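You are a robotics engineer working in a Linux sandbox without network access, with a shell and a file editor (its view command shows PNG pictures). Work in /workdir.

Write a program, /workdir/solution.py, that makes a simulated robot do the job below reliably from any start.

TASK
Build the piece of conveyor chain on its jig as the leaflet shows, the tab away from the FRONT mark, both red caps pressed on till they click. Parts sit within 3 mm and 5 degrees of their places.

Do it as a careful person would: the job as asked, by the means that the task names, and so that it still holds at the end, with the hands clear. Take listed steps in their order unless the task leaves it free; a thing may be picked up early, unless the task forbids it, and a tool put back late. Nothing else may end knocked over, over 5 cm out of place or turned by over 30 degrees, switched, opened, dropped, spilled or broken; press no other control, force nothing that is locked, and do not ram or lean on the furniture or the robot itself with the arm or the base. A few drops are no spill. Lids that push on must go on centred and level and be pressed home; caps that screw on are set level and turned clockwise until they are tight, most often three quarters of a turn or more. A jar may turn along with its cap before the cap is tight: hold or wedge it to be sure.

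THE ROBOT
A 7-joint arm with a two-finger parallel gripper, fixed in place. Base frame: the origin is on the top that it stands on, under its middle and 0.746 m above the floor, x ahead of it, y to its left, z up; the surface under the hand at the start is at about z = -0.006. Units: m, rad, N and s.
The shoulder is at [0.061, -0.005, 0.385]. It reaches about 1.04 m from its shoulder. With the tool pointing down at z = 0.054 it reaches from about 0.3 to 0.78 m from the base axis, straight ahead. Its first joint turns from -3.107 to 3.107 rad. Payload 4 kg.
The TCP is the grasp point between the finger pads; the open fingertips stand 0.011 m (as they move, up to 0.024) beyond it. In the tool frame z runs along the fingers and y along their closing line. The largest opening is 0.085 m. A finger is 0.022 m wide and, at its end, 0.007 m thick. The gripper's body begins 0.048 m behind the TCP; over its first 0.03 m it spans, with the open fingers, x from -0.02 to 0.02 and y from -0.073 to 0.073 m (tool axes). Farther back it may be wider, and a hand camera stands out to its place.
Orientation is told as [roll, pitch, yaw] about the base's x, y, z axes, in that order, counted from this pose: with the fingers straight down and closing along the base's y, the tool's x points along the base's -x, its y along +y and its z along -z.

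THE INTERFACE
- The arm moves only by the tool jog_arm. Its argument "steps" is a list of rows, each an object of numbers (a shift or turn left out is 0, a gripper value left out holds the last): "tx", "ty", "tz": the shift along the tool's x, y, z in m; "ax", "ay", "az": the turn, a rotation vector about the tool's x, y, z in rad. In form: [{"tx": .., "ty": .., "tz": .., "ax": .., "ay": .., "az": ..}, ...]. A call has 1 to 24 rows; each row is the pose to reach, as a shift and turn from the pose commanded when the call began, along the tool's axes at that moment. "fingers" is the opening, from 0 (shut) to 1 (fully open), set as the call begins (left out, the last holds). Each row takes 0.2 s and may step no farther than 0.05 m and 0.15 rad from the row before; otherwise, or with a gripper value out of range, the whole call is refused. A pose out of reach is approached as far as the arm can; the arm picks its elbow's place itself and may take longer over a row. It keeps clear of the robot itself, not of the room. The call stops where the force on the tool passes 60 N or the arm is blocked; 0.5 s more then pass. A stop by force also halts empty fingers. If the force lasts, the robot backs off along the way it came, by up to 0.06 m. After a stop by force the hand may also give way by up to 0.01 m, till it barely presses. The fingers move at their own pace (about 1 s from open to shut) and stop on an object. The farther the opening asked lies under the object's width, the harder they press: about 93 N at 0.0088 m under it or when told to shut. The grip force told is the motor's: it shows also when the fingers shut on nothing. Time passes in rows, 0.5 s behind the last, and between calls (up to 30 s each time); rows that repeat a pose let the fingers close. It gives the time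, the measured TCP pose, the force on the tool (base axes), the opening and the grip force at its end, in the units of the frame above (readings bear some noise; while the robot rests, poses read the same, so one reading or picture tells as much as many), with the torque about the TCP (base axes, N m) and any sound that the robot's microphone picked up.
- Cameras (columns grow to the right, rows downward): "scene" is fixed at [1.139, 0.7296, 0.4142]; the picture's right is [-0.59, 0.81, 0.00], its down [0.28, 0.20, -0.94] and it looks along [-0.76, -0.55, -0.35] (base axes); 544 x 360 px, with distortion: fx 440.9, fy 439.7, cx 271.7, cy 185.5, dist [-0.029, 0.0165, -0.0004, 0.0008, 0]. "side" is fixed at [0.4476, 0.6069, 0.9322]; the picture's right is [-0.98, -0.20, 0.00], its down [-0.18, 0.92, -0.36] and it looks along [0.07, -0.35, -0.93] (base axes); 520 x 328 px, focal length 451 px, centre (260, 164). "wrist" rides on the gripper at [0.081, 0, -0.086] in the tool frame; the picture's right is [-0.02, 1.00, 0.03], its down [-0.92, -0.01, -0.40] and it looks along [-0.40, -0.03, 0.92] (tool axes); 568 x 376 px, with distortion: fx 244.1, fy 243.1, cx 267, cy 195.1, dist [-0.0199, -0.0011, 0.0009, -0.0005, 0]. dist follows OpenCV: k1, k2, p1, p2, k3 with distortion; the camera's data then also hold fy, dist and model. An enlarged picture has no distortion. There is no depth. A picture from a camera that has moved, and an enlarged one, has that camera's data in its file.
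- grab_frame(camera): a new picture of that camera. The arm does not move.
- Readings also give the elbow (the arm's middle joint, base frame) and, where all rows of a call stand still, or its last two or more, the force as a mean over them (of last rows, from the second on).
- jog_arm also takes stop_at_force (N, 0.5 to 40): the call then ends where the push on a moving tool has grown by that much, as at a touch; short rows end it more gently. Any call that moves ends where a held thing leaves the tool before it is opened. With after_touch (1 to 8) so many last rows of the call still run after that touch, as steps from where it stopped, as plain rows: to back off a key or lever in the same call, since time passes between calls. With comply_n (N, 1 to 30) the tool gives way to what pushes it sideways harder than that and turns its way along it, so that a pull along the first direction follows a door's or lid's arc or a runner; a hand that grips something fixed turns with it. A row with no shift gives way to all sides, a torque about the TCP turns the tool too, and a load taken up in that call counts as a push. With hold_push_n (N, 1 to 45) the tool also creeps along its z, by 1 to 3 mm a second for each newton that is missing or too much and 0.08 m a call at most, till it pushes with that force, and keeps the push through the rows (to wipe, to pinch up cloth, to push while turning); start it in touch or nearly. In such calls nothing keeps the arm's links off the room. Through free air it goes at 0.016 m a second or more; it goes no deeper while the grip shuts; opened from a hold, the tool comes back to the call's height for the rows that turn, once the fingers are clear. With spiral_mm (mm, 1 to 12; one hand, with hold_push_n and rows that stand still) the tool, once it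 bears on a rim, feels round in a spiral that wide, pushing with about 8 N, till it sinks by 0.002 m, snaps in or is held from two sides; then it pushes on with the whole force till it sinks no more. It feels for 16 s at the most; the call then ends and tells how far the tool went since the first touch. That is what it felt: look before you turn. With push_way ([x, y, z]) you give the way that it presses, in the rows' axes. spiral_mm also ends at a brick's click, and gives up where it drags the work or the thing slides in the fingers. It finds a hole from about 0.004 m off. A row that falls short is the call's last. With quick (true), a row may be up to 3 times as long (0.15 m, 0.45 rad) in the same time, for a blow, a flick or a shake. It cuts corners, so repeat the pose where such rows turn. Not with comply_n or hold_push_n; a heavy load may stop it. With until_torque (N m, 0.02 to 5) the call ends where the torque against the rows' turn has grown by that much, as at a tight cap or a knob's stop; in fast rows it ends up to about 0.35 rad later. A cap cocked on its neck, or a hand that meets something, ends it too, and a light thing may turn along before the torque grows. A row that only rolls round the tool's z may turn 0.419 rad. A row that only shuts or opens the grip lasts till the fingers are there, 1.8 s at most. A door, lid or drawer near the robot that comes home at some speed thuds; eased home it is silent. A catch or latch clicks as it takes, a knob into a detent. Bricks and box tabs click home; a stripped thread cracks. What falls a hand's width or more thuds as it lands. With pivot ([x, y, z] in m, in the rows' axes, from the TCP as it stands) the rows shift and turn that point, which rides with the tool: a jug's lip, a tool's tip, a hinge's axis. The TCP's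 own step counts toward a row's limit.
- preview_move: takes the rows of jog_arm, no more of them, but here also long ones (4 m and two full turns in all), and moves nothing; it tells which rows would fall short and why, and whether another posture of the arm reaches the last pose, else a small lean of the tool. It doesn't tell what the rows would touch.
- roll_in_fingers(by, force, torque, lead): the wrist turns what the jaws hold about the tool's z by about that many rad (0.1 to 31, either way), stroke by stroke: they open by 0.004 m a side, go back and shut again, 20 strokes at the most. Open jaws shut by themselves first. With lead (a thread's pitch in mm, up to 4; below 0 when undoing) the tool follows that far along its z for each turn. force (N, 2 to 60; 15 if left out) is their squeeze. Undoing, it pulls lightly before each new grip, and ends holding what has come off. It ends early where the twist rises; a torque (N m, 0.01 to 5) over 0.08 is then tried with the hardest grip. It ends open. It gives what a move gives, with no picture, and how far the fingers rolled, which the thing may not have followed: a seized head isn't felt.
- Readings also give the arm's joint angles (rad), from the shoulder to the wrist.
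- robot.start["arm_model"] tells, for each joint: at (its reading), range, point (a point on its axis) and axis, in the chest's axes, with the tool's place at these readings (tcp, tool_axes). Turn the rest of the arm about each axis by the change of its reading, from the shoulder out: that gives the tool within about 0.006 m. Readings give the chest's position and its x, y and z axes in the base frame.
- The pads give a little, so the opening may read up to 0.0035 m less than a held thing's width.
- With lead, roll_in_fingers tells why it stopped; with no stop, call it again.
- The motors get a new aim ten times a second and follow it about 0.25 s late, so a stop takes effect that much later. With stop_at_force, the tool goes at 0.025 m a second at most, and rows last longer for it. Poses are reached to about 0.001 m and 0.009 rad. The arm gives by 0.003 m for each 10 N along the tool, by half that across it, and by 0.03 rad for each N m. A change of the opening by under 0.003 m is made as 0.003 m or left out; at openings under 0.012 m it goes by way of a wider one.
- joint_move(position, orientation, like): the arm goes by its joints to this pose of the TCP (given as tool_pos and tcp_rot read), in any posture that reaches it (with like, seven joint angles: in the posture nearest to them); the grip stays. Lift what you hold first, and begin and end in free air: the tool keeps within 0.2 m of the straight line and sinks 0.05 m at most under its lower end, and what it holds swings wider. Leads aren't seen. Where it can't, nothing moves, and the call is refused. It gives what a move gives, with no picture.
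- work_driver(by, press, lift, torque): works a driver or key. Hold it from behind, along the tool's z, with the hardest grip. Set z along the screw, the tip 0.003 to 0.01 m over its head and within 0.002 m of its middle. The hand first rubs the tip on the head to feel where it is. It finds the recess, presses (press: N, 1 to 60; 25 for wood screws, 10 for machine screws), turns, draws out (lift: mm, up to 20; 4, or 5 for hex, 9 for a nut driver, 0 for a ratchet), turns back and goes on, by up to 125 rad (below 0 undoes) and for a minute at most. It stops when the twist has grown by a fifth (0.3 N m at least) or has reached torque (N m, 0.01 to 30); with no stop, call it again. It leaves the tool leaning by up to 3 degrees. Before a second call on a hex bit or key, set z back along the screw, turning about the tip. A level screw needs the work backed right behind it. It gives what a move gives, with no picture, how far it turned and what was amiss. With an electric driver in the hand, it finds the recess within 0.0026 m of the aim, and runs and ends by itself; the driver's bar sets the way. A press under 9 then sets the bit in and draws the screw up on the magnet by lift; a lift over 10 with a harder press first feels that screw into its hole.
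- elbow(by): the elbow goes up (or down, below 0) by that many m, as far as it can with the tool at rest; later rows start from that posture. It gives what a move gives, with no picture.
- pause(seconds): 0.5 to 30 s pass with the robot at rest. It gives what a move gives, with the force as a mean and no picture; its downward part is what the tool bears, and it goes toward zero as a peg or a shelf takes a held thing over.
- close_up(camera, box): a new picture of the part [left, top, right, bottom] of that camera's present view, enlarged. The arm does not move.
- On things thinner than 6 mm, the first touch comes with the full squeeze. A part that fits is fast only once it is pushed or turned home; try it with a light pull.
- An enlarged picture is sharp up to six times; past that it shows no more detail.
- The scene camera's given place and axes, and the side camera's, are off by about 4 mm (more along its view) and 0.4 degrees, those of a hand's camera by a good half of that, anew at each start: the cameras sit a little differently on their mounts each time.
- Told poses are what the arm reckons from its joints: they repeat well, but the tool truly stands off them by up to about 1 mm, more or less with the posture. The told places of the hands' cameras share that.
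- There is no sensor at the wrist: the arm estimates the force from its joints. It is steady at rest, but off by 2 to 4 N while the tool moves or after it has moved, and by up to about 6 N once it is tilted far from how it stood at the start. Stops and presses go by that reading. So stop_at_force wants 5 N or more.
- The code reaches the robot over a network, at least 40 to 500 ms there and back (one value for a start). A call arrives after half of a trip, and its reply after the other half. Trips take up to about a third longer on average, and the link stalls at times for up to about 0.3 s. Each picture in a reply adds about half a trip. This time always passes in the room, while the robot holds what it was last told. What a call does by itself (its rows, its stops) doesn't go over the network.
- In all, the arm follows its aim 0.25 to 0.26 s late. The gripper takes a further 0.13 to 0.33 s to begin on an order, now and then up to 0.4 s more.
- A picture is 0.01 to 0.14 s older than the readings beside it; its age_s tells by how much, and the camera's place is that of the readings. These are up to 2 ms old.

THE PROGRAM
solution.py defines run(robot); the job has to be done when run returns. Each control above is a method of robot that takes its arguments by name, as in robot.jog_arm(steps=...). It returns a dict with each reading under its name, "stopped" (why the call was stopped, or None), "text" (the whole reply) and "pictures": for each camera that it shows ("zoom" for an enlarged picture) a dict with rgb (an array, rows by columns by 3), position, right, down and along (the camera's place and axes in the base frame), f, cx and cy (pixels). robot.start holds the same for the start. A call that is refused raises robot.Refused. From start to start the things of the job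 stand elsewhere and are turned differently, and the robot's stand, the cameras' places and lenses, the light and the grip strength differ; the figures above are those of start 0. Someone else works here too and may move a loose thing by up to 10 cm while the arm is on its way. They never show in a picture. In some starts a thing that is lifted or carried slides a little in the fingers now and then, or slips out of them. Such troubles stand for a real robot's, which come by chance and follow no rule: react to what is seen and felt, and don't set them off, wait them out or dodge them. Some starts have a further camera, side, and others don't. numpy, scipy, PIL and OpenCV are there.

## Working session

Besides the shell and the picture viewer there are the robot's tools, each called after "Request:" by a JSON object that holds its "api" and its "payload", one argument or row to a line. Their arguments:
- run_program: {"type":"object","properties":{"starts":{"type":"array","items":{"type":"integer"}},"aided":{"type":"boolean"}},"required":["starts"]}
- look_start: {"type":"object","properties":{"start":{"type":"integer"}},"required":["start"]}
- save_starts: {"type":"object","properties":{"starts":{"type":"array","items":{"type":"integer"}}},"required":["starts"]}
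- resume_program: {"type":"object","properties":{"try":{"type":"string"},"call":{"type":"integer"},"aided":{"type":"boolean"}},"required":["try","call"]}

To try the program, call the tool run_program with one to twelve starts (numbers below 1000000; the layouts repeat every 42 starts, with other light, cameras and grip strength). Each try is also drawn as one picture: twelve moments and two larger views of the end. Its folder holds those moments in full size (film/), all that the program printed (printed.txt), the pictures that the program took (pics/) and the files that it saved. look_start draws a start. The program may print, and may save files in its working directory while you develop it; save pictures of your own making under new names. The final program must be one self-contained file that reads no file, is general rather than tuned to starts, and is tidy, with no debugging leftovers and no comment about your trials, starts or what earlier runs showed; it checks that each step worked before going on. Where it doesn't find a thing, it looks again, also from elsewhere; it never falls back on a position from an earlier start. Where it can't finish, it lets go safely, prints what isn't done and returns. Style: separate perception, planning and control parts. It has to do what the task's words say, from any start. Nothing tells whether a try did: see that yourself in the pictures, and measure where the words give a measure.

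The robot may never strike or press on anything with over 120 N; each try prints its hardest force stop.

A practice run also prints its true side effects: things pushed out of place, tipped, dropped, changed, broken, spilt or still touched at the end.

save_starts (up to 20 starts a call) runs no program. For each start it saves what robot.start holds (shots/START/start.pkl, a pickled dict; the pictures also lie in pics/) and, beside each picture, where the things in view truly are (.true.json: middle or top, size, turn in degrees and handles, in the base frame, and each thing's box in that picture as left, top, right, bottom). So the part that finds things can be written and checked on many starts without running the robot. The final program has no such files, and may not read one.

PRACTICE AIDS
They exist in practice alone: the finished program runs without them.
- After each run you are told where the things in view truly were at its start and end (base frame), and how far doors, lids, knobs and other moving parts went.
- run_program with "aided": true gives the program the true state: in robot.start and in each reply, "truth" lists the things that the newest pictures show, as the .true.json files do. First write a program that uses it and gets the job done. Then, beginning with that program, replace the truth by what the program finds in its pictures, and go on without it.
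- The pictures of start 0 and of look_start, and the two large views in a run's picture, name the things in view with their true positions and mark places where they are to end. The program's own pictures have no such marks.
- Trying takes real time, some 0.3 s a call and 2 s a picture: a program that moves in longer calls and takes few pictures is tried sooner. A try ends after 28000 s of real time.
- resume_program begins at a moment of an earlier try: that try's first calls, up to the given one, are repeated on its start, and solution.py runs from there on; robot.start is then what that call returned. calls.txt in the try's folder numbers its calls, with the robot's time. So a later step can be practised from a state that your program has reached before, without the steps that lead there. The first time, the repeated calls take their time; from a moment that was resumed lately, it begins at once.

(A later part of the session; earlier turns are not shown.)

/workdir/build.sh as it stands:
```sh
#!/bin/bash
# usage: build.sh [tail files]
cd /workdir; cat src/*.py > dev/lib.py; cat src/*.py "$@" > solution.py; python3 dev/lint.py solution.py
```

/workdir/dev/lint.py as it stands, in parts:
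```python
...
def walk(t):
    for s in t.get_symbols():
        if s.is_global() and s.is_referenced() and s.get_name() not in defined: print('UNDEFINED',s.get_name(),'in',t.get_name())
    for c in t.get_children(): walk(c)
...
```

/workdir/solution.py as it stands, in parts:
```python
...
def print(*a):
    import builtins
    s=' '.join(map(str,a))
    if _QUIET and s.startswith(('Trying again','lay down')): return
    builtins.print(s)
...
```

Request:
{"api": "run_program", "payload": {
  "starts": [126,127,128,130,132,133,135,138,139,141,142,144]
}}

```text
start 126: the program ran to its end; ended at 644 s after 336 calls; force stops 0; side effects: none; picture: runs/026_start126/film.png
truly, at the start (base frame, m): pin link middle [0.743, 0.2, 0.021], turned -159.0 degrees; bush link middle [0.743, 0.328, 0.009], turned 51.0 degrees; inner link plate middle [0.256, 0.378, 0.012], turned 169.0 degrees; bush link middle [0.631, 0.298, 0.009], turned 57.0 degrees; inner link plate middle [0.242, 0.317, 0.012], turned -29.0 degrees; chain roller middle [0.325, 0.451, 0.005], turned 121.0 degrees; chain roller middle [0.453, 0.185, 0.005], turned -78.0 degrees; chain roller middle [0.583, 0.459, 0.005], turned 146.0 degrees; chain roller middle [0.378, 0.162, 0.005], turned 40.0 degrees; tab plate middle [0.566, 0.194, 0.006], turned 29.0 degrees; pin cap middle [0.534, 0.323, 0.003], turned -174.0 degrees; pin cap middle [0.476, 0.424, 0.003], turned 123.0 degrees; leaflet middle [0.428, -0.008, 0.124], turned -174.0 degrees; link plate rest middle [0.235, 0.315, 0.002], turned 160.0 degrees
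truly, at the end (base frame, m): pin link middle [0.472, 0.263, 0.043], turned 178.0 degrees; bush link middle [0.42, 0.265, 0.04], turned -1.0 degrees; inner link plate middle [0.42, 0.264, 0.052], turned 179.0 degrees; bush link middle [0.523, 0.262, 0.04], turned -1.0 degrees; inner link plate middle [0.523, 0.262, 0.052], turned -1.0 degrees; chain roller middle [0.395, 0.266, 0.039], turned 90.0 degrees; chain roller middle [0.549, 0.262, 0.039], turned -75.0 degrees; chain roller middle [0.446, 0.265, 0.039], turned 145.0 degrees; chain roller middle [0.497, 0.263, 0.039], turned 39.0 degrees; tab plate middle [0.472, 0.259, 0.067], turned 179.0 degrees; pin cap middle [0.498, 0.263, 0.068], turned -175.0 degrees; pin cap middle [0.446, 0.264, 0.068], turned 122.0 degrees; leaflet middle [0.428, -0.008, 0.124], turned -174.0 degrees; link plate rest middle [0.235, 0.316, 0.002], turned 160.0 degrees
The chain is built.
real 1084 s

start 127: the program ran to its end; ended at 780 s after 394 calls; force stops 0; side effects: none; picture: runs/026_start127/film.png
truly, at the start (base frame, m): pin link middle [0.756, -0.193, 0.026], turned -107.0 degrees; bush link middle [0.635, -0.288, 0.015], turned 70.0 degrees; inner link plate middle [0.473, 0.235, 0.018], turned 127.0 degrees; bush link middle [0.569, -0.223, 0.015], turned -27.0 degrees; inner link plate middle [0.424, 0.207, 0.018], turned 106.0 degrees; chain roller middle [0.736, -0.075, 0.01], turned 14.0 degrees; chain roller middle [0.622, 0.045, 0.01], turned 117.0 degrees; chain roller middle [0.557, 0.093, 0.01], turned 171.0 degrees; chain roller middle [0.815, -0.055, 0.01], turned 31.0 degrees; tab plate middle [0.677, 0.095, 0.012], turned 57.0 degrees; pin cap middle [0.779, 0.005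, 0.008], turned 44.0 degrees; pin cap middle [0.625, 0.164, 0.008], turned 67.0 degrees; leaflet middle [0.338, -0.243, 0.143], turned 134.0 degrees
truly, at the end (base frame, m): pin link middle [0.542, -0.048, 0.049], turned -42.0 degrees; bush link middle [0.504, -0.014, 0.045], turned 138.0 degrees; inner link plate middle [0.504, -0.014, 0.058], turned 138.0 degrees; bush link middle [0.58, -0.083, 0.045], turned -42.0 degrees; inner link plate middle [0.581, -0.083, 0.058], turned 138.0 degrees; chain roller middle [0.523, -0.031, 0.045], turned 9.0 degrees; chain roller middle [0.6, -0.1, 0.045], turned 105.0 degrees; chain roller middle [0.561, -0.066, 0.045], turned 160.0 degrees; chain roller middle [0.485, 0.003, 0.045], turned 42.0 degrees; tab plate middle [0.539, -0.052, 0.072], turned 138.0 degrees; pin cap middle [0.523, -0.031, 0.073], turned 62.0 degrees; pin cap middle [0.561, -0.066, 0.073], turned -4.0 degrees; leaflet middle [0.338, -0.243, 0.143], turned 134.0 degrees; link plate rest middle [0.416, 0.205, 0.008], turned 116.0 degrees
Trying again: the bush link slipped out of the fingers.
Trying again: the bush link slipped out of the fingers.
Trying again: the bush link slipped out of the fingers.
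Trying again: the bush link is no longer where it was seen.
The chain is built.
real 1236 s

start 128: the program ran to its end; ended at 758 s after 341 calls; force stops 0; side effects: none; picture: runs/026_start128/film.png
truly, at the start (base frame, m): pin link middle [0.327, 0.153, 0.024], turned -65.0 degrees; bush link middle [0.45, 0.285, 0.012], turned -100.0 degrees; inner link plate middle [0.701, 0.382, 0.016], turned 70.0 degrees; bush link middle [0.325, 0.035, 0.012], turned 144.0 degrees; inner link plate middle [0.642, 0.401, 0.016], turned 93.0 degrees; chain roller middle [0.165, 0.148, 0.008], turned 155.0 degrees; chain roller middle [0.594, 0.168, 0.008], turned 22.0 degrees; chain roller middle [0.525, 0.125, 0.008], turned -109.0 degrees; chain roller middle [0.386, 0.197, 0.008], turned -35.0 degrees; tab plate middle [0.658, 0.315, 0.01], turned 146.0 degrees; pin cap middle [0.63, 0.25, 0.006], turned -23.0 degrees; pin cap middle [0.572, 0.096, 0.006], turned -79.0 degrees; leaflet middle [0.294, 0.461, 0.134], turned 42.0 degrees; link plate rest middle [0.639, 0.402, 0.006], turned 68.0 degrees
truly, at the end (base frame, m): pin link middle [0.476, 0.211, 0.045], turned -132.0 degrees; bush link middle [0.443, 0.174, 0.042], turned -132.0 degrees; inner link plate middle [0.509, 0.247, 0.054], turned 48.0 degrees; bush link middle [0.509, 0.248, 0.042], turned -132.0 degrees; inner link plate middle [0.443, 0.174, 0.054], turned 48.0 degrees; chain roller middle [0.525, 0.266, 0.042], turned 144.0 degrees; chain roller middle [0.492, 0.23, 0.042], turned 40.0 degrees; chain roller middle [0.459, 0.192, 0.042], turned -150.0 degrees; chain roller middle [0.426, 0.155, 0.042], turned -43.0 degrees; tab plate middle [0.473, 0.214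, 0.068], turned 48.0 degrees; pin cap middle [0.492, 0.23, 0.069], turned -4.0 degrees; pin cap middle [0.46, 0.193, 0.069], turned -61.0 degrees; leaflet middle [0.294, 0.461, 0.134], turned 42.0 degrees; link plate rest middle [0.639, 0.402, 0.006], turned 68.0 degrees
The chain is built.
real 1333 s

start 130: the program ran to its end; ended at 679 s after 328 calls; force stops 0; side effects: none; picture: runs/026_start130/film.png
truly, at the start (base frame, m): pin link middle [0.345, 0.162, 0.024], turned 6.0 degrees; bush link middle [0.51, 0.017, 0.013], turned 170.0 degrees; inner link plate middle [0.716, 0.225, 0.016], turned 23.0 degrees; bush link middle [0.394, -0.03, 0.013], turned 132.0 degrees; inner link plate middle [0.683, 0.283, 0.016], turned 31.0 degrees; chain roller middle [0.486, 0.336, 0.009], turned -49.0 degrees; chain roller middle [0.443, 0.24, 0.009], turned -136.0 degrees; chain roller middle [0.63, 0.147, 0.009], turned -6.0 degrees; chain roller middle [0.706, 0.069, 0.009], turned -41.0 degrees; tab plate middle [0.7, 0.354, 0.017], turned 11.0 degrees; pin cap middle [0.416, 0.022, 0.007], turned 58.0 degrees; pin cap middle [0.566, 0.139, 0.007], turned 73.0 degrees
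truly, at the end (base frame, m): pin link middle [0.5, 0.169, 0.045], turned 39.0 degrees; bush link middle [0.463, 0.139, 0.042], turned -141.0 degrees; inner link plate middle [0.538, 0.2, 0.054], turned 38.0 degrees; bush link middle [0.539, 0.2, 0.042], turned -142.0 degrees; inner link plate middle [0.463, 0.139, 0.054], turned 39.0 degrees; chain roller middle [0.52, 0.185, 0.042], turned -70.0 degrees; chain roller middle [0.443, 0.124, 0.042], turned -158.0 degrees; chain roller middle [0.482, 0.154, 0.042], turned -28.0 degrees; chain roller middle [0.558, 0.215, 0.042], turned -32.0 degrees; tab plate middle [0.498, 0.173, 0.068], turned 39.0 degrees; pin cap middle [0.519, 0.185, 0.069], turned 67.0 degrees; pin cap middle [0.481, 0.154, 0.069], turned 89.0 degrees; link plate rest middle [0.679, 0.283, 0.007], turned 29.0 degrees; leaflet middle [0.359, 0.449, 0.136], turned 32.0 degrees
The chain is built.
real 1133 s

start 132: the program ran to its end; ended at 851 s after 375 calls; force stops 0; side effects: none; picture: runs/026_start132/film.png
truly, at the start (base frame, m): pin link middle [0.368, 0.071, 0.023], turned 97.0 degrees; bush link middle [0.273, 0.067, 0.011], turned 82.0 degrees; inner link plate middle [0.738, 0.172, 0.015], turned 57.0 degrees; bush link middle [0.425, -0.205, 0.011], turned 2.0 degrees; inner link plate middle [0.691, 0.211, 0.015], turned 52.0 degrees; chain roller middle [0.512, -0.077, 0.007], turned -48.0 degrees; chain roller middle [0.719, 0.028, 0.007], turned 107.0 degrees; chain roller middle [0.651, 0.107, 0.007], turned 121.0 degrees; chain roller middle [0.514, 0.0, 0.007], turned 15.0 degrees; tab plate middle [0.7, 0.28, 0.015], turned -145.0 degrees; pin cap middle [0.596, 0.017, 0.005],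 turned -87.0 degrees; pin cap middle [0.756, 0.051, 0.005], turned 67.0 degrees; leaflet middle [0.421, 0.399, 0.135], turned 34.0 degrees; link plate rest middle [0.685, 0.212, 0.005], turned 49.0 degrees
truly, at the end (base frame, m): pin link middle [0.531, 0.101, 0.046], turned 38.0 degrees; bush link middle [0.49, 0.069, 0.043], turned 38.0 degrees; inner link plate middle [0.571, 0.133, 0.055], turned 38.0 degrees; bush link middle [0.572, 0.133, 0.043], turned 38.0 degrees; inner link plate middle [0.49, 0.069, 0.055], turned 38.0 degrees; chain roller middle [0.551, 0.117, 0.042], turned -10.0 degrees; chain roller middle [0.592, 0.149, 0.042], turned 113.0 degrees; chain roller middle [0.511, 0.085, 0.042], turned 144.0 degrees; chain roller middle [0.47, 0.053, 0.042], turned 23.0 degrees; tab plate middle [0.528, 0.104, 0.07], turned 38.0 degrees; pin cap middle [0.511, 0.085, 0.071], turned -80.0 degrees; pin cap middle [0.551, 0.117, 0.071], turned 74.0 degrees; link plate rest middle [0.685, 0.212, 0.005], turned 49.0 degrees; leaflet middle [0.421, 0.399, 0.135], turned 34.0 degrees
Trying again: the pin link is no longer where it was seen.
The chain is built.
real 1423 s

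start 133: the program ran to its end; ended at 661 s after 349 calls; force stops 0; side effects: none; picture: runs/026_start133/film.png
truly, at the start (base frame, m): pin link middle [0.455, 0.284, 0.02], turned 117.0 degrees; bush link middle [0.227, 0.252, 0.008], turned -72.0 degrees; inner link plate middle [0.316, 0.764, 0.01], turned -98.0 degrees; bush link middle [0.361, 0.269, 0.008], turned -127.0 degrees; inner link plate middle [0.258, 0.763, 0.01], turned 110.0 degrees; chain roller middle [0.512, 0.67, 0.003], turned -75.0 degrees; chain roller middle [0.382, 0.601, 0.003], turned 156.0 degrees; chain roller middle [0.393, 0.455, 0.003], turned -132.0 degrees; chain roller middle [0.448, 0.574, 0.003], turned -67.0 degrees; tab plate middle [0.212, 0.499, 0.005], turned 136.0 degrees; pin cap middle [0.471, 0.431, 0.001], turned 45.0 degrees; pin cap middle [0.492, 0.471, 0.001], turned 73.0 degrees; leaflet middle [0.027, 0.479, 0.122], turned 91.0 degrees
truly, at the end (base frame, m): pin link middle [0.309, 0.508, 0.044], turned 87.0 degrees; bush link middle [0.312, 0.562, 0.04], turned -93.0 degrees; inner link plate middle [0.306, 0.454, 0.053], turned -94.0 degrees; bush link middle [0.306, 0.454, 0.04], turned -94.0 degrees; inner link plate middle [0.312, 0.561, 0.053], turned 87.0 degrees; chain roller middle [0.314, 0.589, 0.04], turned -78.0 degrees; chain roller middle [0.308, 0.481, 0.04], turned -174.0 degrees; chain roller middle [0.305, 0.428, 0.04], turned -105.0 degrees; chain roller middle [0.311, 0.535, 0.04], turned -70.0 degrees; tab plate middle [0.304, 0.508, 0.069], turned 86.0 degrees; pin cap middle [0.308, 0.481, 0.07], turned 71.0 degrees; pin cap middle [0.311, 0.535, 0.07], turned 40.0 degrees; leaflet middle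 [0.027, 0.479, 0.122], turned 91.0 degrees; link plate rest middle [0.255, 0.764, 0.0], turned 96.0 degrees
Trying again: the inner plate has to be laid down first.
The chain is built.
real 1264 s

start 135: the program ran to its end; ended at 652 s after 339 calls; force stops 0; side effects: none; picture: runs/026_start135/film.png
truly, at the start (base frame, m): pin link middle [0.708, 0.315, 0.024], turned 14.0 degrees; bush link middle [0.623, 0.424, 0.012], turned 26.0 degrees; inner link plate middle [0.246, 0.366, 0.015], turned -2.0 degrees; bush link middle [0.703, 0.224, 0.012], turned -140.0 degrees; inner link plate middle [0.239, 0.316, 0.015], turned -4.0 degrees; chain roller middle [0.397, 0.168, 0.007], turned -42.0 degrees; chain roller middle [0.395, 0.466, 0.007], turned -147.0 degrees; chain roller middle [0.565, 0.124, 0.007], turned 23.0 degrees; chain roller middle [0.496, 0.179, 0.007], turned -55.0 degrees; tab plate middle [0.13, 0.379, 0.009], turned -62.0 degrees; pin cap middle [0.562, 0.469, 0.005], turned -173.0 degrees; pin cap middle [0.436, 0.423, 0.005], turned 163.0 degrees; link plate rest middle [0.244, 0.307, 0.004], turned -180.0 degrees
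truly, at the end (base frame, m): pin link middle [0.481, 0.27, 0.048], turned -1.0 degrees; bush link middle [0.535, 0.269, 0.044], turned -2.0 degrees; inner link plate middle [0.428, 0.272, 0.057], turned -1.0 degrees; bush link middle [0.428, 0.271, 0.044], turned 179.0 degrees; inner link plate middle [0.534, 0.269, 0.057], turned -2.0 degrees; chain roller middle [0.508, 0.27, 0.044], turned -43.0 degrees; chain roller middle [0.401, 0.272, 0.044], turned -149.0 degrees; chain roller middle [0.455, 0.271, 0.044], turned 52.0 degrees; chain roller middle [0.562, 0.268, 0.044], turned -56.0 degrees; tab plate middle [0.481, 0.266, 0.072], turned 179.0 degrees; pin cap middle [0.454, 0.271, 0.073], turned 157.0 degrees; pin cap middle [0.508, 0.27, 0.073], turned -169.0 degrees; leaflet middle [0.381, -0.025, 0.132], turned -179.0 degrees; link plate rest middle [0.244, 0.307, 0.004], turned -180.0 degrees
Trying again: the fingers did not close on the roller.
The chain is built.
real 1074 s

start 138: the program ran to its end; ended at 622 s after 325 calls; force stops 0; side effects: none; picture: runs/026_start138/film.png
truly, at the start (base frame, m): pin link middle [0.72, -0.222, 0.018], turned -71.0 degrees; bush link middle [0.677, -0.02, 0.007], turned 116.0 degrees; inner link plate middle [0.482, 0.116, 0.011], turned -81.0 degrees; bush link middle [0.858, -0.112, 0.007], turned -32.0 degrees; inner link plate middle [0.432, 0.103, 0.011], turned -87.0 degrees; chain roller middle [0.538, 0.207, 0.003], turned 22.0 degrees; chain roller middle [0.536, -0.208, 0.003], turned -52.0 degrees; chain roller middle [0.722, -0.144, 0.003], turned 10.0 degrees; chain roller middle [0.421, -0.106, 0.003], turned -142.0 degrees; tab plate middle [0.405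, 0.186, 0.005], turned -144.0 degrees; pin cap middle [0.681, 0.054, 0.001], turned 91.0 degrees; pin cap middle [0.544, 0.069, 0.001], turned 86.0 degrees; link plate rest middle [0.423, 0.106, 0.001], turned 98.0 degrees; leaflet middle [0.327, -0.273, 0.129], turned 140.0 degrees
truly, at the end (base frame, m): pin link middle [0.557, -0.059, 0.04], turned -45.0 degrees; bush link middle [0.591, -0.094, 0.036], turned 136.0 degrees; inner link plate middle [0.591, -0.094, 0.048], turned -44.0 degrees; bush link middle [0.522, -0.025, 0.036], turned -45.0 degrees; inner link plate middle [0.522, -0.025, 0.048], turned -45.0 degrees; chain roller middle [0.505, -0.008, 0.036], turned 8.0 degrees; chain roller middle [0.574, -0.077, 0.036], turned -36.0 degrees; chain roller middle [0.539, -0.042, 0.036], turned -5.0 degrees; chain roller middle [0.609, -0.111, 0.036], turned -126.0 degrees; tab plate middle [0.554, -0.063, 0.062], turned 135.0 degrees; pin cap middle [0.539, -0.042, 0.063], turned 76.0 degrees; pin cap middle [0.574, -0.077, 0.063], turned 100.0 degrees; link plate rest middle [0.423, 0.106, 0.001], turned 98.0 degrees; leaflet middle [0.327, -0.273, 0.129], turned 140.0 degrees
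The chain is built.
real 1059 s

start 139: the program ran to its end; ended at 705 s after 365 calls; force stops 0; side effects: none; picture: runs/026_start139/film.png
truly, at the start (base frame, m): pin link middle [0.167, 0.749, 0.026], turned -175.0 degrees; bush link middle [0.327, 0.662, 0.014], turned -88.0 degrees; inner link plate middle [-0.123, 0.484, 0.018], turned 71.0 degrees; bush link middle [0.456, 0.546, 0.014], turned -129.0 degrees; inner link plate middle [-0.072, 0.447, 0.018], turned -128.0 degrees; chain roller middle [0.286, 0.551, 0.01], turned -130.0 degrees; chain roller middle [0.191, 0.636, 0.01], turned 114.0 degrees; chain roller middle [0.018, 0.487, 0.01], turned 124.0 degrees; chain roller middle [0.236, 0.451, 0.01], turned 44.0 degrees; tab plate middle [0.093, 0.433, 0.029], turned -119.0 degrees; pin cap middle [0.118, 0.56, 0.008], turned 92.0 degrees; pin cap middle [-0.014, 0.554, 0.008], turned 77.0 degrees; leaflet middle [0.332, 0.266, 0.128], turned -134.0 degrees
truly, at the end (base frame, m): pin link middle [0.168, 0.531, 0.049], turned -139.0 degrees; bush link middle [0.207, 0.565, 0.045], turned -140.0 degrees; inner link plate middle [0.128, 0.498, 0.058], turned 39.0 degrees; bush link middle [0.128, 0.498, 0.045], turned -141.0 degrees; inner link plate middle [0.207, 0.565, 0.058], turned 40.0 degrees; chain roller middle [0.148, 0.514, 0.045], turned -92.0 degrees; chain roller middle [0.188, 0.548, 0.045], turned 81.0 degrees; chain roller middle [0.108, 0.482, 0.045], turned 102.0 degrees; chain roller middle [0.227, 0.581, 0.045], turned 54.0 degrees; tab plate middle [0.171, 0.528, 0.073], turned -140.0 degrees; pin cap middle [0.188, 0.548, 0.074], turned 101.0 degrees; pin cap middle [0.148, 0.514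, 0.074], turned 60.0 degrees; link plate rest middle [-0.071, 0.444, 0.007], turned -122.0 degrees; leaflet middle [0.332, 0.266, 0.128], turned -134.0 degrees
Trying again: the fingers did not close on the roller.
The chain is built.
real 1219 s

start 141: the program ran to its end; ended at 916 s after 414 calls; force stops 0; side effects: none; picture: runs/026_start141/film.png
truly, at the start (base frame, m): pin link middle [0.262, 0.29, 0.026], turned 130.0 degrees; bush link middle [0.444, 0.204, 0.014], turned -37.0 degrees; inner link plate middle [0.407, 0.702, 0.017], turned -64.0 degrees; bush link middle [0.54, 0.292, 0.014], turned -64.0 degrees; inner link plate middle [0.356, 0.685, 0.017], turned 116.0 degrees; chain roller middle [0.486, 0.362, 0.01], turned 50.0 degrees; chain roller middle [0.432, 0.11, 0.01], turned -138.0 degrees; chain roller middle [0.235, 0.445, 0.01], turned -103.0 degrees; chain roller middle [0.268, 0.534, 0.01], turned -141.0 degrees; tab plate middle [0.433, 0.497, 0.012], turned -105.0 degrees; pin cap middle [0.41, 0.409, 0.008], turned 75.0 degrees; pin cap middle [0.443, 0.564, 0.008], turned 76.0 degrees; leaflet middle [0.056, 0.421, 0.123], turned 81.0 degrees; link plate rest middle [0.346, 0.681, 0.008], turned 106.0 degrees
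truly, at the end (base frame, m): pin link middle [0.357, 0.434, 0.048], turned 85.0 degrees; bush link middle [0.361, 0.484, 0.044], turned -95.0 degrees; inner link plate middle [0.361, 0.484, 0.056], turned -95.0 degrees; bush link middle [0.353, 0.384, 0.044], turned -95.0 degrees; inner link plate middle [0.352, 0.384, 0.056], turned -95.0 degrees; chain roller middle [0.358, 0.459, 0.044], turned 45.0 degrees; chain roller middle [0.363, 0.509, 0.044], turned -71.0 degrees; chain roller middle [0.35, 0.359, 0.044], turned -109.0 degrees; chain roller middle [0.354, 0.409, 0.044], turned -176.0 degrees; tab plate middle [0.352, 0.434, 0.071], turned 85.0 degrees; pin cap middle [0.354, 0.409, 0.072], turned 70.0 degrees; pin cap middle [0.359, 0.459, 0.072], turned 6.0 degrees; leaflet middle [0.056, 0.421, 0.123], turned 81.0 degrees; link plate rest middle [0.346, 0.681, 0.008], turned 106.0 degrees
Trying again: the fingers did not close on the roller.
Trying again: the roller slipped out of the fingers.
Trying again: the inner plate has to be laid down first.
Trying again: the cap slipped out of the fingers.
The chain is built.
real 1287 s

start 142: the program ran to its end; ended at 640 s after 355 calls; force stops 0; side effects: none; picture: runs/026_start142/film.png
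truly, at the start (base frame, m): pin link middle [0.336, 0.027, 0.019], turned -87.0 degrees; bush link middle [0.611, 0.111, 0.008], turned 98.0 degrees; inner link plate middle [0.82, 0.28, 0.011], turned -97.0 degrees; bush link middle [0.422, 0.103, 0.008], turned 161.0 degrees; inner link plate middle [0.768, 0.302, 0.011], turned 74.0 degrees; chain roller middle [0.724, 0.146, 0.003], turned 124.0 degrees; chain roller middle [0.441, -0.124, 0.003], turned 150.0 degrees; chain roller middle [0.649, 0.032, 0.003], turned 24.0 degrees; chain roller middle [0.767, 0.083, 0.003], turned -152.0 degrees; tab plate middle [0.529, 0.278, 0.005], turned 42.0 degrees; pin cap middle [0.619, -0.065, 0.002], turned -24.0 degrees; pin cap middle [0.711, 0.048, 0.002], turned -25.0 degrees; leaflet middle [0.48, 0.426, 0.124], turned 40.0 degrees
truly, at the end (base frame, m): pin link middle [0.563, 0.171, 0.041], turned -140.0 degrees; bush link middle [0.525, 0.138, 0.037], turned 40.0 degrees; inner link plate middle [0.601, 0.203, 0.049], turned -139.0 degrees; bush link middle [0.601, 0.203, 0.037], turned -139.0 degrees; inner link plate middle [0.525, 0.138, 0.049], turned 40.0 degrees; chain roller middle [0.544, 0.155, 0.037], turned 134.0 degrees; chain roller middle [0.62, 0.219, 0.037], turned -170.0 degrees; chain roller middle [0.507, 0.122, 0.037], turned 34.0 degrees; chain roller middle [0.582, 0.187, 0.037], turned -142.0 degrees; tab plate middle [0.56, 0.174, 0.063], turned 40.0 degrees; pin cap middle [0.582, 0.186, 0.064], turned -43.0 degrees; pin cap middle [0.544, 0.155, 0.064], turned -16.0 degrees; leaflet middle [0.48, 0.426, 0.124], turned 40.0 degrees; link plate rest middle [0.764, 0.311, 0.001], turned 64.0 degrees
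Trying again: the inner plate has to be laid down first.
The chain is built.
real 1033 s

start 144: the program ran to its end; ended at 647 s after 323 calls; force stops 0; side effects: none; picture: runs/026_start144/film.png
truly, at the start (base frame, m): pin link middle [0.802, -0.299, 0.025], turned -130.0 degrees; bush link middle [0.753, -0.15, 0.013], turned 158.0 degrees; inner link plate middle [0.432, 0.21, 0.018], turned 129.0 degrees; bush link middle [0.605, -0.175, 0.013], turned 160.0 degrees; inner link plate middle [0.379, 0.167, 0.018], turned 119.0 degrees; chain roller middle [0.776, -0.231, 0.009], turned 110.0 degrees; chain roller middle [0.686, -0.229, 0.009], turned 121.0 degrees; chain roller middle [0.636, 0.055, 0.009], turned 166.0 degrees; chain roller middle [0.519, 0.071, 0.009], turned 85.0 degrees; tab plate middle [0.37, 0.014, 0.011], turned -83.0 degrees; pin cap middle [0.744, 0.002, 0.007], turned 118.0 degrees; pin cap middle [0.558, 0.192, 0.007], turned 155.0 degrees; leaflet middle [0.391, -0.261, 0.132], turned 138.0 degrees
truly, at the end (base frame, m): pin link middle [0.556, -0.046, 0.047], turned -40.0 degrees; bush link middle [0.518, -0.013, 0.043], turned 140.0 degrees; inner link plate middle [0.518, -0.013, 0.055], turned 140.0 degrees; bush link middle [0.595, -0.078, 0.043], turned 140.0 degrees; inner link plate middle [0.595, -0.078, 0.055], turned 140.0 degrees; chain roller middle [0.499, 0.003, 0.043], turned 125.0 degrees; chain roller middle [0.538, -0.03, 0.043], turned 111.0 degrees; chain roller middle [0.575, -0.062, 0.043], turned 157.0 degrees; chain roller middle [0.613, -0.094, 0.043], turned 75.0 degrees; tab plate middle [0.553, -0.049, 0.07], turned 140.0 degrees; pin cap middle [0.575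, -0.062, 0.071], turned 48.0 degrees; pin cap middle [0.537, -0.029, 0.071], turned 145.0 degrees; leaflet middle [0.391, -0.261, 0.132], turned 138.0 degrees; link plate rest middle [0.377, 0.169, 0.007], turned 127.0 degrees
The chain is built.
real 993 s
```

```bash
cd /workdir && python3 dev/summ.py 026; for s in 135 139 141; do echo "### $s"; grep -n -B6 -A6 "did not close" runs/026_start$s/trace.txt | cut -c1-200; done
```

```text
## 026_start126
## 026_start127
  bush link 50 : g0#17 !slipped out of g0#22 !slipped out of g0#27 !slipped out of !is no longer w g0#38 in 
## 026_start128
## 026_start130
## 026_start132
  pin link 0 : !is no longer w g0#8 in 
## 026_start133
  inner plate 50 : g20#54 lay g0#62 in 
## 026_start135
  roller -75 : g0#23 !did not close  g0#29 in 
## 026_start138
## 026_start139
  roller -25 : g0#29 !did not close  3v g10#38 in 
## 026_start141
  roller -75 : g0#23 !did not close  g0#29 in 
  roller 75 : g0#47 !slipped out of g0#56 in 
  inner plate -50 : g10#62 lay g0#71 in 
  cap 25 : g0#98 !slipped out of g0#104 in 
## 026_start142
  inner plate 50 : g37s#54 lay g0#63 in 
## 026_start144
### 135
35-  in [0.2, -0.3, 0.6]
36-  seated #21 0.90 [-0.3, 0.3, 0.5] [-0.1, -0.0, -0.2]
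37-== roller -75  t=199 real 367
38-  update #22 5s  r0.94 r0.92 r0.91 r0.91 i1.00 i0.94 t0.89 c0.88 c0.88
39-  pregrasp #23 0.91 [-0.1, -0.6, -0.0] [0.0, 0.0, 0.0]
40-  grasp at [0.496, 0.18, 0.024] lean 0 twist -2.0 w 35.5 open 49 held [0.0, 0.0, 27.7] 
41:  RECOVER <run_path>.Trouble: the fingers did not close on the roller
42-  update #24 15s roller r0.94 r0.92 r0.91 r0.79 i1.00 i0.94 t0.89 c0.88 c0.88
43-  update #25 1s  r0.94 r0.92 r0.91 r0.79 i1.00 i0.94 t0.89 c0.88 c0.88
44-  jig #26 0.72 [0.2, -0.2, -0.4] [0.0, 0.0, -0.1]
45-  seated #27 0.84 [0.1, -0.2, 0.3] [0.0, 0.1, 0.2]
46-  seated #28 0.82 [-0.0, 0.5, -0.3] [0.0, 0.1, -0.1]
47-  pregrasp #29 0.89 [-0.4, 0.3, -0.0] [0.0, 0.0, 0.0]
### 139
45-  in [0.3, 0.0, -0.2]
46-  seated #27 0.79 [-0.1, -0.2, -0.2] [0.6, 0.2, -0.0]
47-== roller -25  t=237 real 423
48-  update #28 3s  r0.95 r0.91 r0.91 i0.95 i0.94 t0.93 c0.91 c0.80
49-  pregrasp #29 0.82 [-0.1, -0.4, -0.0] [0.0, 0.0, 0.0]
50-  grasp at [0.191, 0.636, 0.027] lean 0 twist 1.0 w 34.2 open 47 held [-0.0, -0.0, 27.6] 
51:  RECOVER <run_path>.Trouble: the fingers did not close on the roller
52-  update #30 9s roller r0.95 r0.91 r0.84 i0.95 i0.94 t0.93 c0.92 c0.80
53-  update #31 1s  r0.95 r0.91 r0.74?t7 i0.95 i0.94 t0.93 c0.92 c0.80
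54-  update #32 3s roller r0.95 r0.91 r0.80?t9 i0.95 i0.94 t0.93 c0.92 c0.80
55-  strewn log33 7s [('#33', '0.73 t1', [-165.0, -100.0, 9.0])]
56-  update #34 1s  r0.95 r0.91 r0.80t1 i0.95 i0.94 t0.93 c0.92 c0.80
57-  jig #35 0.59 [-0.1, 0.3, -0.2] [0.0, 0.0, 0.0]
### 141
35-  in [-0.0, -0.2, 0.7]
36-  seated #21 0.95 [-0.2, -0.1, 0.4] [0.2, -0.1, -0.2]
37-== roller -75  t=234 real 391
38-  update #22 4s  r0.90 r0.89 r0.83 r0.81 i1.00 i1.00 t0.89 c0.85 c0.80
39-  pregrasp #23 0.86 [1.2, 0.1, 0.0] [0.0, 0.0, 0.0]
40-  grasp at [0.234, 0.446, 0.026] lean 0 twist -1.5 w 33.3 open 46 held [0.0, 0.0, 27.5] 
41:  RECOVER <run_path>.Trouble: the fingers did not close on the roller
42-  update #24 6s roller r0.89 r0.87 r0.83 r0.81 i1.00 i1.00 t0.89 c0.85 c0.80
43-  update #25 0s  r0.89 r0.87 r0.83 r0.81 i1.00 i1.00 t0.89 c0.85 c0.80
44-  jig #26 0.69 [0.2, 0.0, -0.3] [0.0, 0.0, 0.0]
45-  seated #27 0.88 [0.2, 0.1, -0.1] [0.1, 0.1, 0.4]
46-  seated #28 0.86 [0.1, 0.0, -0.0] [0.1, 0.2, -0.1]
47-  pregrasp #29 0.92 [-0.1, -0.5, 0.1] [0.0, 0.0, 0.0]
```

View /workdir/runs/026_start141/film.png

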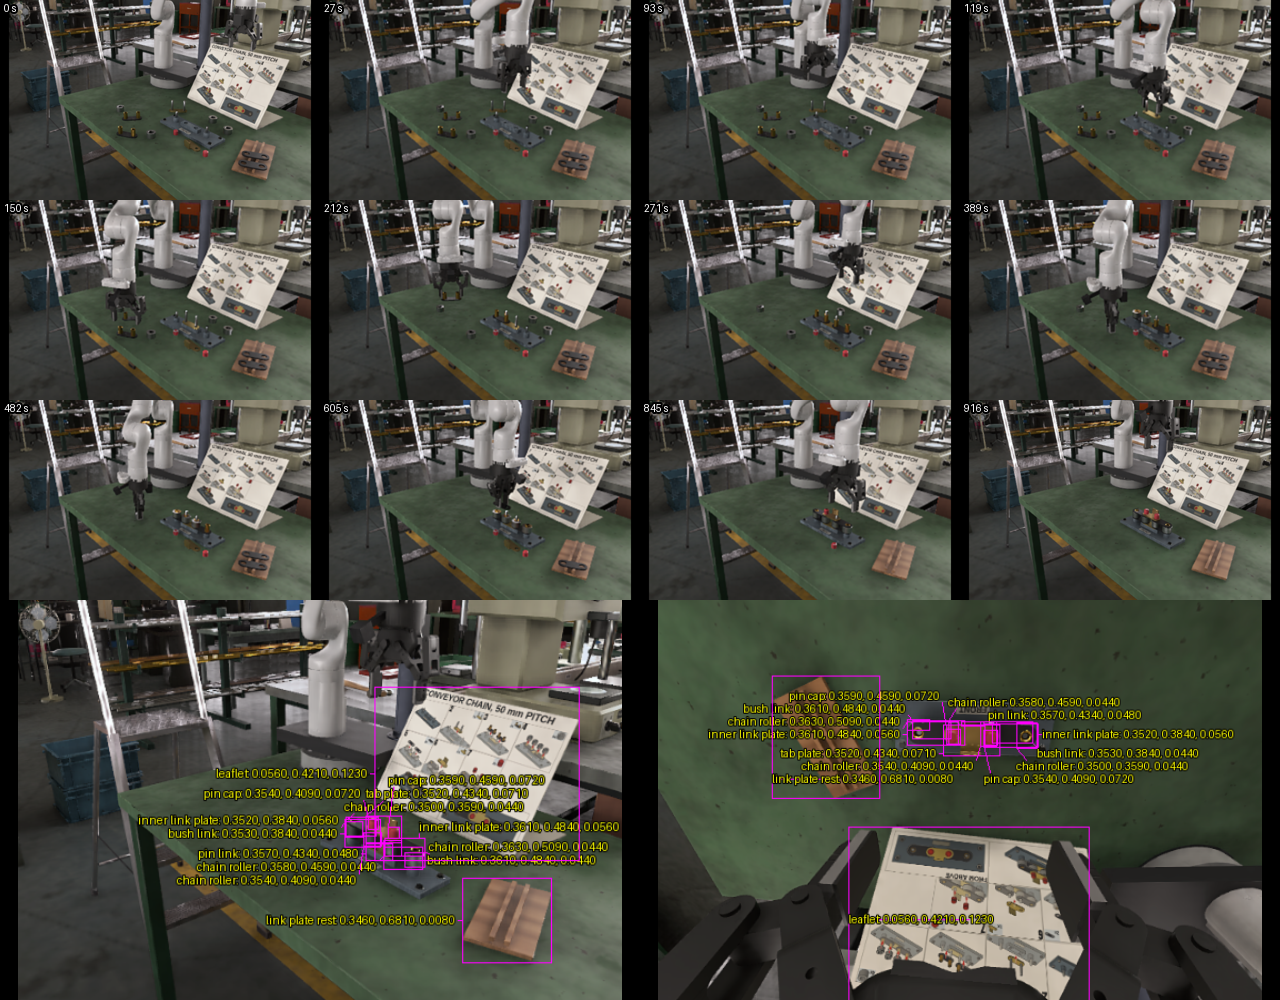

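```bash
cd /workdir && for s in 135 139 141; do echo "### $s"; grep -n -B1 -A14 "did not close" runs/026_start$s/trace.txt | grep "grasp at" | cut -c1-200; done; grep -n "== bush link 50" -A60 runs/026_start127/trace.txt | cut -c1-220 | head -70
```

```text
### 135
40-  grasp at [0.496, 0.18, 0.024] lean 0 twist -2.0 w 35.5 open 49 held [0.0, 0.0, 27.7] 
48-  grasp at [0.469, 0.112, 0.024] lean 0 twist -1.1 w 35.5 open 49 held [-0.0, 0.0, 27.7] 
### 139
50-  grasp at [0.191, 0.636, 0.027] lean 0 twist 1.0 w 34.2 open 47 held [-0.0, -0.0, 27.6] 
61-  grasp at [0.232, 0.718, 0.026] lean 10 twist 0.4 w 34.2 open 47 held [-2.8, 0.0, 27.4] 
### 141
40-  grasp at [0.234, 0.446, 0.026] lean 0 twist -1.5 w 33.3 open 46 held [0.0, 0.0, 27.5] 
48-  grasp at [0.209, 0.369, 0.026] lean 0 twist -1.2 w 33.3 open 46 held [-0.0, 0.0, 27.5] 
27:== bush link 50  t=165 real 358
28-  update #16 3s  b0.77 r0.81 r0.79 r0.77 r0.73 i0.97 i0.90 t0.78 c0.90 c0.74
29-  pregrasp #17 0.86 [0.5, 0.1, -0.1] [0.0, 0.0, 0.2]
30-  grasp at [0.636, -0.287, 0.024] lean 0 twist 0.1 w 68.1 open 81 held [-0.0, -0.0, 25.0] 
31-    jog t=186 {} lag [0.4, -0.4, 0.8] F [1.0, -1.0, -1.0] open 59.5 stopped in row 7: the held thing left the tool; the commanded pose is   
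32-  RECOVER <run_path>.Trouble: the bush link slipped out of the fingers
33-  update #18 8s bush link b0.75 r0.81 r0.79 r0.77 r0.73 i0.97 i0.90 t0.78 c0.90 c0.74
34-  update #19 4s  b0.76 r0.81 r0.79 r0.77 r0.73 i0.97 i0.90 t0.78 c0.90 c0.74
35-  jig #20 0.71 [0.2, 0.0, -0.1] [0.0, 0.0, 0.1]
36-  seated #21 0.74 [-0.2, 0.0, -1.7] [0.5, -0.1, 0.4]
37-  pregrasp #22 0.85 [-0.5, 0.1, 0.1] [0.0, 0.0, 0.1]
38-  grasp at [0.635, -0.289, 0.024] lean 0 twist 0.1 w 68.1 open 81 held [-0.0, 0.0, 25.0] 
39-    jog t=222 {} lag [0.5, -0.7, 0.7] F [-0.0, 2.0, 0.0] open 59.5 stopped in row 6: the held thing left the tool; the commanded pose is   
40-  RECOVER <run_path>.Trouble: the bush link slipped out of the fingers
41-  update #23 10s bush link b0.76 r0.81 r0.79 r0.77 r0.73 i0.97 i0.90 t0.78 c0.90 c0.74
42-  update #24 2s  b0.76 r0.81 r0.79 r0.77 r0.73 i0.97 i0.90 t0.78 c0.90 c0.74
43-  jig #25 0.72 [0.6, 0.0, -0.2] [0.0, 0.0, 0.1]
44-  seated #26 0.78 [-0.1, 0.1, -1.8] [0.5, -0.1, 0.4]
45-  pregrasp #27 0.86 [-0.4, -0.3, 0.1] [0.0, 0.0, 0.3]
46-  grasp at [0.635, -0.29, 0.024] lean 0 twist 0.1 w 68.1 open 81 held [0.0, -0.0, 25.0] 
47-  held #28 False 0.90 [-0.2, 0.1, 0.0] [0.1, -0.2, 0.1]
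48-  opening 67.6
49-    jog t=260 {} lag [71.5, -149.2, -1.8] F [-2.0, 2.0, 2.0] open 56.7 stopped in row 6: the held thing left the tool; the commanded pose is   
50-  RECOVER <run_path>.Trouble: the bush link slipped out of the fingers
51-  update #29 8s bush link b0.80 r0.81 r0.79 r0.77 r0.73 i0.97 i0.90 t0.78 c0.90 c0.74
52-  update #30 2s  b0.80 r0.81 r0.79 r0.77 r0.73 i0.97 i0.90 t0.78 c0.90 c0.74
53-  jig #31 0.68 [0.1, 0.3, -0.3] [0.0, 0.0, 0.1]
54-  seated #32 0.76 [-0.3, 0.1, -1.3] [0.5, -0.0, 0.3]
55-  pregrasp #33 0.01 [-3.7, 8.1, -0.0] [0.0, 0.0, 0.8]
56-  RECOVER <run_path>.Trouble: the bush link is no longer where it was seen
57-  update #34 5s bush link b0.77 r0.81 r0.79 r0.77 r0.73 i0.97 i0.90 t0.78 c0.90 c0.74
58-  update #35 1s  b0.77 r0.81 r0.79 r0.77 r0.73 i0.97 i0.90 t0.78 c0.90 c0.74
59-  jig #36 0.70 [-0.1, 0.1, -0.1] [0.0, 0.0, 0.1]
60-  seated #37 0.76 [-0.3, 0.1, -1.5] [0.6, -0.3, 0.4]
61-  pregrasp #38 0.88 [-0.6, -0.5, 0.3] [0.0, 0.0, 0.4]
62-  grasp at [0.644, -0.308, 0.024] lean 0 twist 0.2 w 68.1 open 81 held [0.0, -0.0, 25.0] 
63-  held #39 False 0.87 [-0.4, 0.1, 0.2] [0.1, -0.3, 0.1]
64-  opening 67.6
65-  jig #40 0.70 [0.4, -0.4, -0.0] [0.0, 0.0, -0.1]
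66-  held #41 False 0.91 [-0.0, 0.0, 0.0] [0.0, 0.0, 0.0]
67-  in [0.4, -0.1, 0.1]
68-  seated #42 0.93 [-0.1, -0.2, -0.4] [0.2, -0.1, -0.1]
69-== roller -75  t=342 real 561
70-  update #43 2s  r0.81 r0.79 r0.77 r0.73 i0.97 i0.90 t0.90 c0.90 c0.74
71-  pregrasp #44 0.89 [0.3, -0.6, -0.1] [0.0, 0.0, 0.0]
72-  grasp at [0.622, 0.046, 0.027] lean 0 twist 0.7 w 34.0 open 47 held [0.0, 0.0, 27.5] 
73-  held #45 False 0.94 [-0.8, 0.1, 0.3] [0.1, -0.4, -0.0]
74-  opening 33.5
75-  jig #46 0.80 [-0.1, -0.0, 0.1] [0.0, 0.0, 0.1]
76-  held #47 False 0.95 [-0.1, 0.0, 0.1] [0.1, -0.1, 0.0]
77-  in [0.2, -0.4, -0.4]
78-  seated #48 0.86 [-0.3, -0.2, -0.7] [0.6, -0.6, 0.0]
79-== roller -25  t=379 real 601
80-  update #49 2s  r0.81 r0.79 r0.77 i0.97 i0.90 t0.90 c0.90 c0.74
81-  pregrasp #50 0.85 [0.2, -0.6, -0.0] [0.0, 0.0, 0.0]
82-  grasp at [0.558, 0.095, 0.027] lean 0 twist 0.3 w 34.0 open 47 held [-0.0, -0.0, 27.5] 
83-  held #51 False 0.94 [-0.9, 0.1, 0.3] [0.1, -1.0, 0.0]
84-  opening 33.5
85-  jig #52 0.66 [0.1, -0.0, -0.1] [0.0, 0.0, 0.2]
86-  held #53 False 0.91 [-0.1, 0.0, 0.1] [0.0, -0.1, 0.0]
87-  in [0.6, -0.0, -0.4]
```

```bash
cd /workdir && ./build.sh && cat dev/lint.py && awk 'length>120' solution.py | wc -l; python3 -m pyflakes solution.py 2>&1 | head; python3 -m pycodestyle --max-line-length=120 solution.py 2>&1 | head; python3 - <<'E'
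import ast,re,collections
s=open('/workdir/solution.py').read();t=ast.parse(s)
names=collections.Counter(re.findall(r'[A-Za-z_]\w*',s))
for n in ast.walk(t):
    if isinstance(n,(ast.FunctionDef,ast.ClassDef)) and names[n.name]<2: print('unused',n.name)
    if isinstance(n,ast.FunctionDef):
        used={x.id for x in ast.walk(n) if isinstance(x,ast.Name) and isinstance(x.ctx,ast.Load)}
        for a in n.args.args:
            if a.arg not in used and a.arg!='self': print('unused arg',n.name,a.arg)
        for x in ast.walk(n):
            if isinstance(x,ast.Name) and isinstance(x.ctx,ast.Store) and x.id not in used and x.id!='_': print('unused var',n.name,x.id)
        if not ast.get_docstring(n) and n.end_lineno-n.lineno>5: print('nodoc',n.name,n.end_lineno-n.lineno)
for n in t.body:
    if isinstance(n,ast.Assign):
        for x in ast.walk(n):
            if isinstance(x,ast.Name) and isinstance(x.ctx,ast.Store) and names[x.id]<2: print('unused const',x.id)
E
grep -n "#" solution.py | grep -v "====" | cut -c1-150; grep -n -B3 "^class \|^def \|^@" solution.py | awk 'NR<5'
```

```text
import ast,symtable,builtins,collections,sys,re
src=open(sys.argv[1]).read();top=symtable.symtable(src,'s','exec')
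defined={s.get_name() for s in top.get_symbols() if s.is_assigned() or s.is_imported() or s.is_namespace()}|set(dir(builtins))
def walk(t):
    for s in t.get_symbols():
        if s.is_global() and s.is_referenced() and s.get_name() not in defined: print('UNDEFINED',s.get_name(),'in',t.get_name())
    for c in t.get_children(): walk(c)
walk(top)
lib=open('/workdir/dev/lib.py').read();tree=ast.parse(lib)
for n,c in collections.Counter(x.name for x in tree.body if hasattr(x,'name')).items():
    if c>1: print('DUPLICATE',n)
names=[x.name for x in ast.walk(tree) if isinstance(x,(ast.FunctionDef,ast.ClassDef))]+re.findall(r'^([A-Z_]+) =',lib,re.M)
for n in names:
    if len(re.findall(r'\b'+n+r'\b',lib))<2 and n not in('run','__init__'): print('UNUSED',n)
attrs=set(names)|{x.attr for x in ast.walk(tree) if isinstance(x,ast.Attribute) and isinstance(x.ctx,ast.Store)}|{x.id for x in ast.walk(tree) if isinstance(x,ast.Name) and isinstance(x.ctx,ast.Store)}
for x in ast.walk(tree):
    if isinstance(x,ast.Attribute) and ast.unparse(x.value).split('.')[-1] in('self','arm','scene','hold','view','part','body','room','reach','grasp','seat','kind') and x.attr not in attrs: print('ATTR?',ast.unparse(x))
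for k,l in enumerate(lib.split('\n')):
    if len(l)>120: print('LONG',k+1,l.strip()[:60])
0
python3.13: No module named pyflakes
python3.13: No module named pycodestyle
nodoc run 11
nodoc distance 10
nodoc __init__ 7
nodoc masks 10
nodoc __init__ 10
nodoc __init__ 6
nodoc clears 10
nodoc grasp_at 12
nodoc __init__ 9
nodoc look_from_above 8
nodoc pick 15
19:# Geometry
264:# Shapes (millimetres, for a pitch of 50)
296:# The jig's origin is on the bench under its middle; the FRONT label is on its -y side.
308:# The robot's own pedestal, plate, column and pole.
416:# The leaflet's steps 2 to 7.
426:# Perception: pictures and edge fitting
762:# Perception: finding things
1331:# Planning
1654:# Control: the arm
1847:# Control: the job
1915:    # ----- getting about -----
1948:    # ----- finding -----
2027:    # ----- picking -----
2111:    # ----- placing -----
2230:    # ----- the steps -----
26-norm = np.linalg.norm
27-
28-
29:def make_pose(position=(0, 0, 0), axes=None):
```

```bash
cd /workdir && cat dev/ed.py && cp -r src /tmp/src_v4 && head -3 src/25_kinds.py | cat -A | head -3 && tail -3 src/20_shapes.py && head -5 src/35_calib.py && grep -n "^def plan_view\b\|^def greenness" src/*.py
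```

```text
import glob
def sub(f,a,b):
    f=glob.glob(f'/workdir/src/{f}*')[0] if '/' not in f else f
    s=open(f).read();assert a in s,(f,a);open(f,'w').write(s.replace(a,b))
def between(f,a,b,new):
    f=glob.glob(f'/workdir/src/{f}*')[0] if '/' not in f else f
    s=open(f).read();i=s.index(a);j=s.index(b,i+1) if b else len(s);open(f,'w').write(s[:i]+new+s[j:])
$
@dataclass$
class Grip:$
    solids = hand_shape(opening).solids + linkage + camera + wrist
    grown = [replace(solid, r=solid.r + margin / MM) for solid in solids]
    return Shape(grown + (hand_shape(closed).solids[1:] if closed else []))

def calibrate(views, mount, jig):
    """Fits the camera's mount and the jig's pose and size to pictures taken from several sides.

    The mount's height along the tool stays as told, because upright views can't show it.
src/30_view.py:237:def plan_view(view, centre, half, cell):
src/30_view.py:246:def greenness(tones):
```

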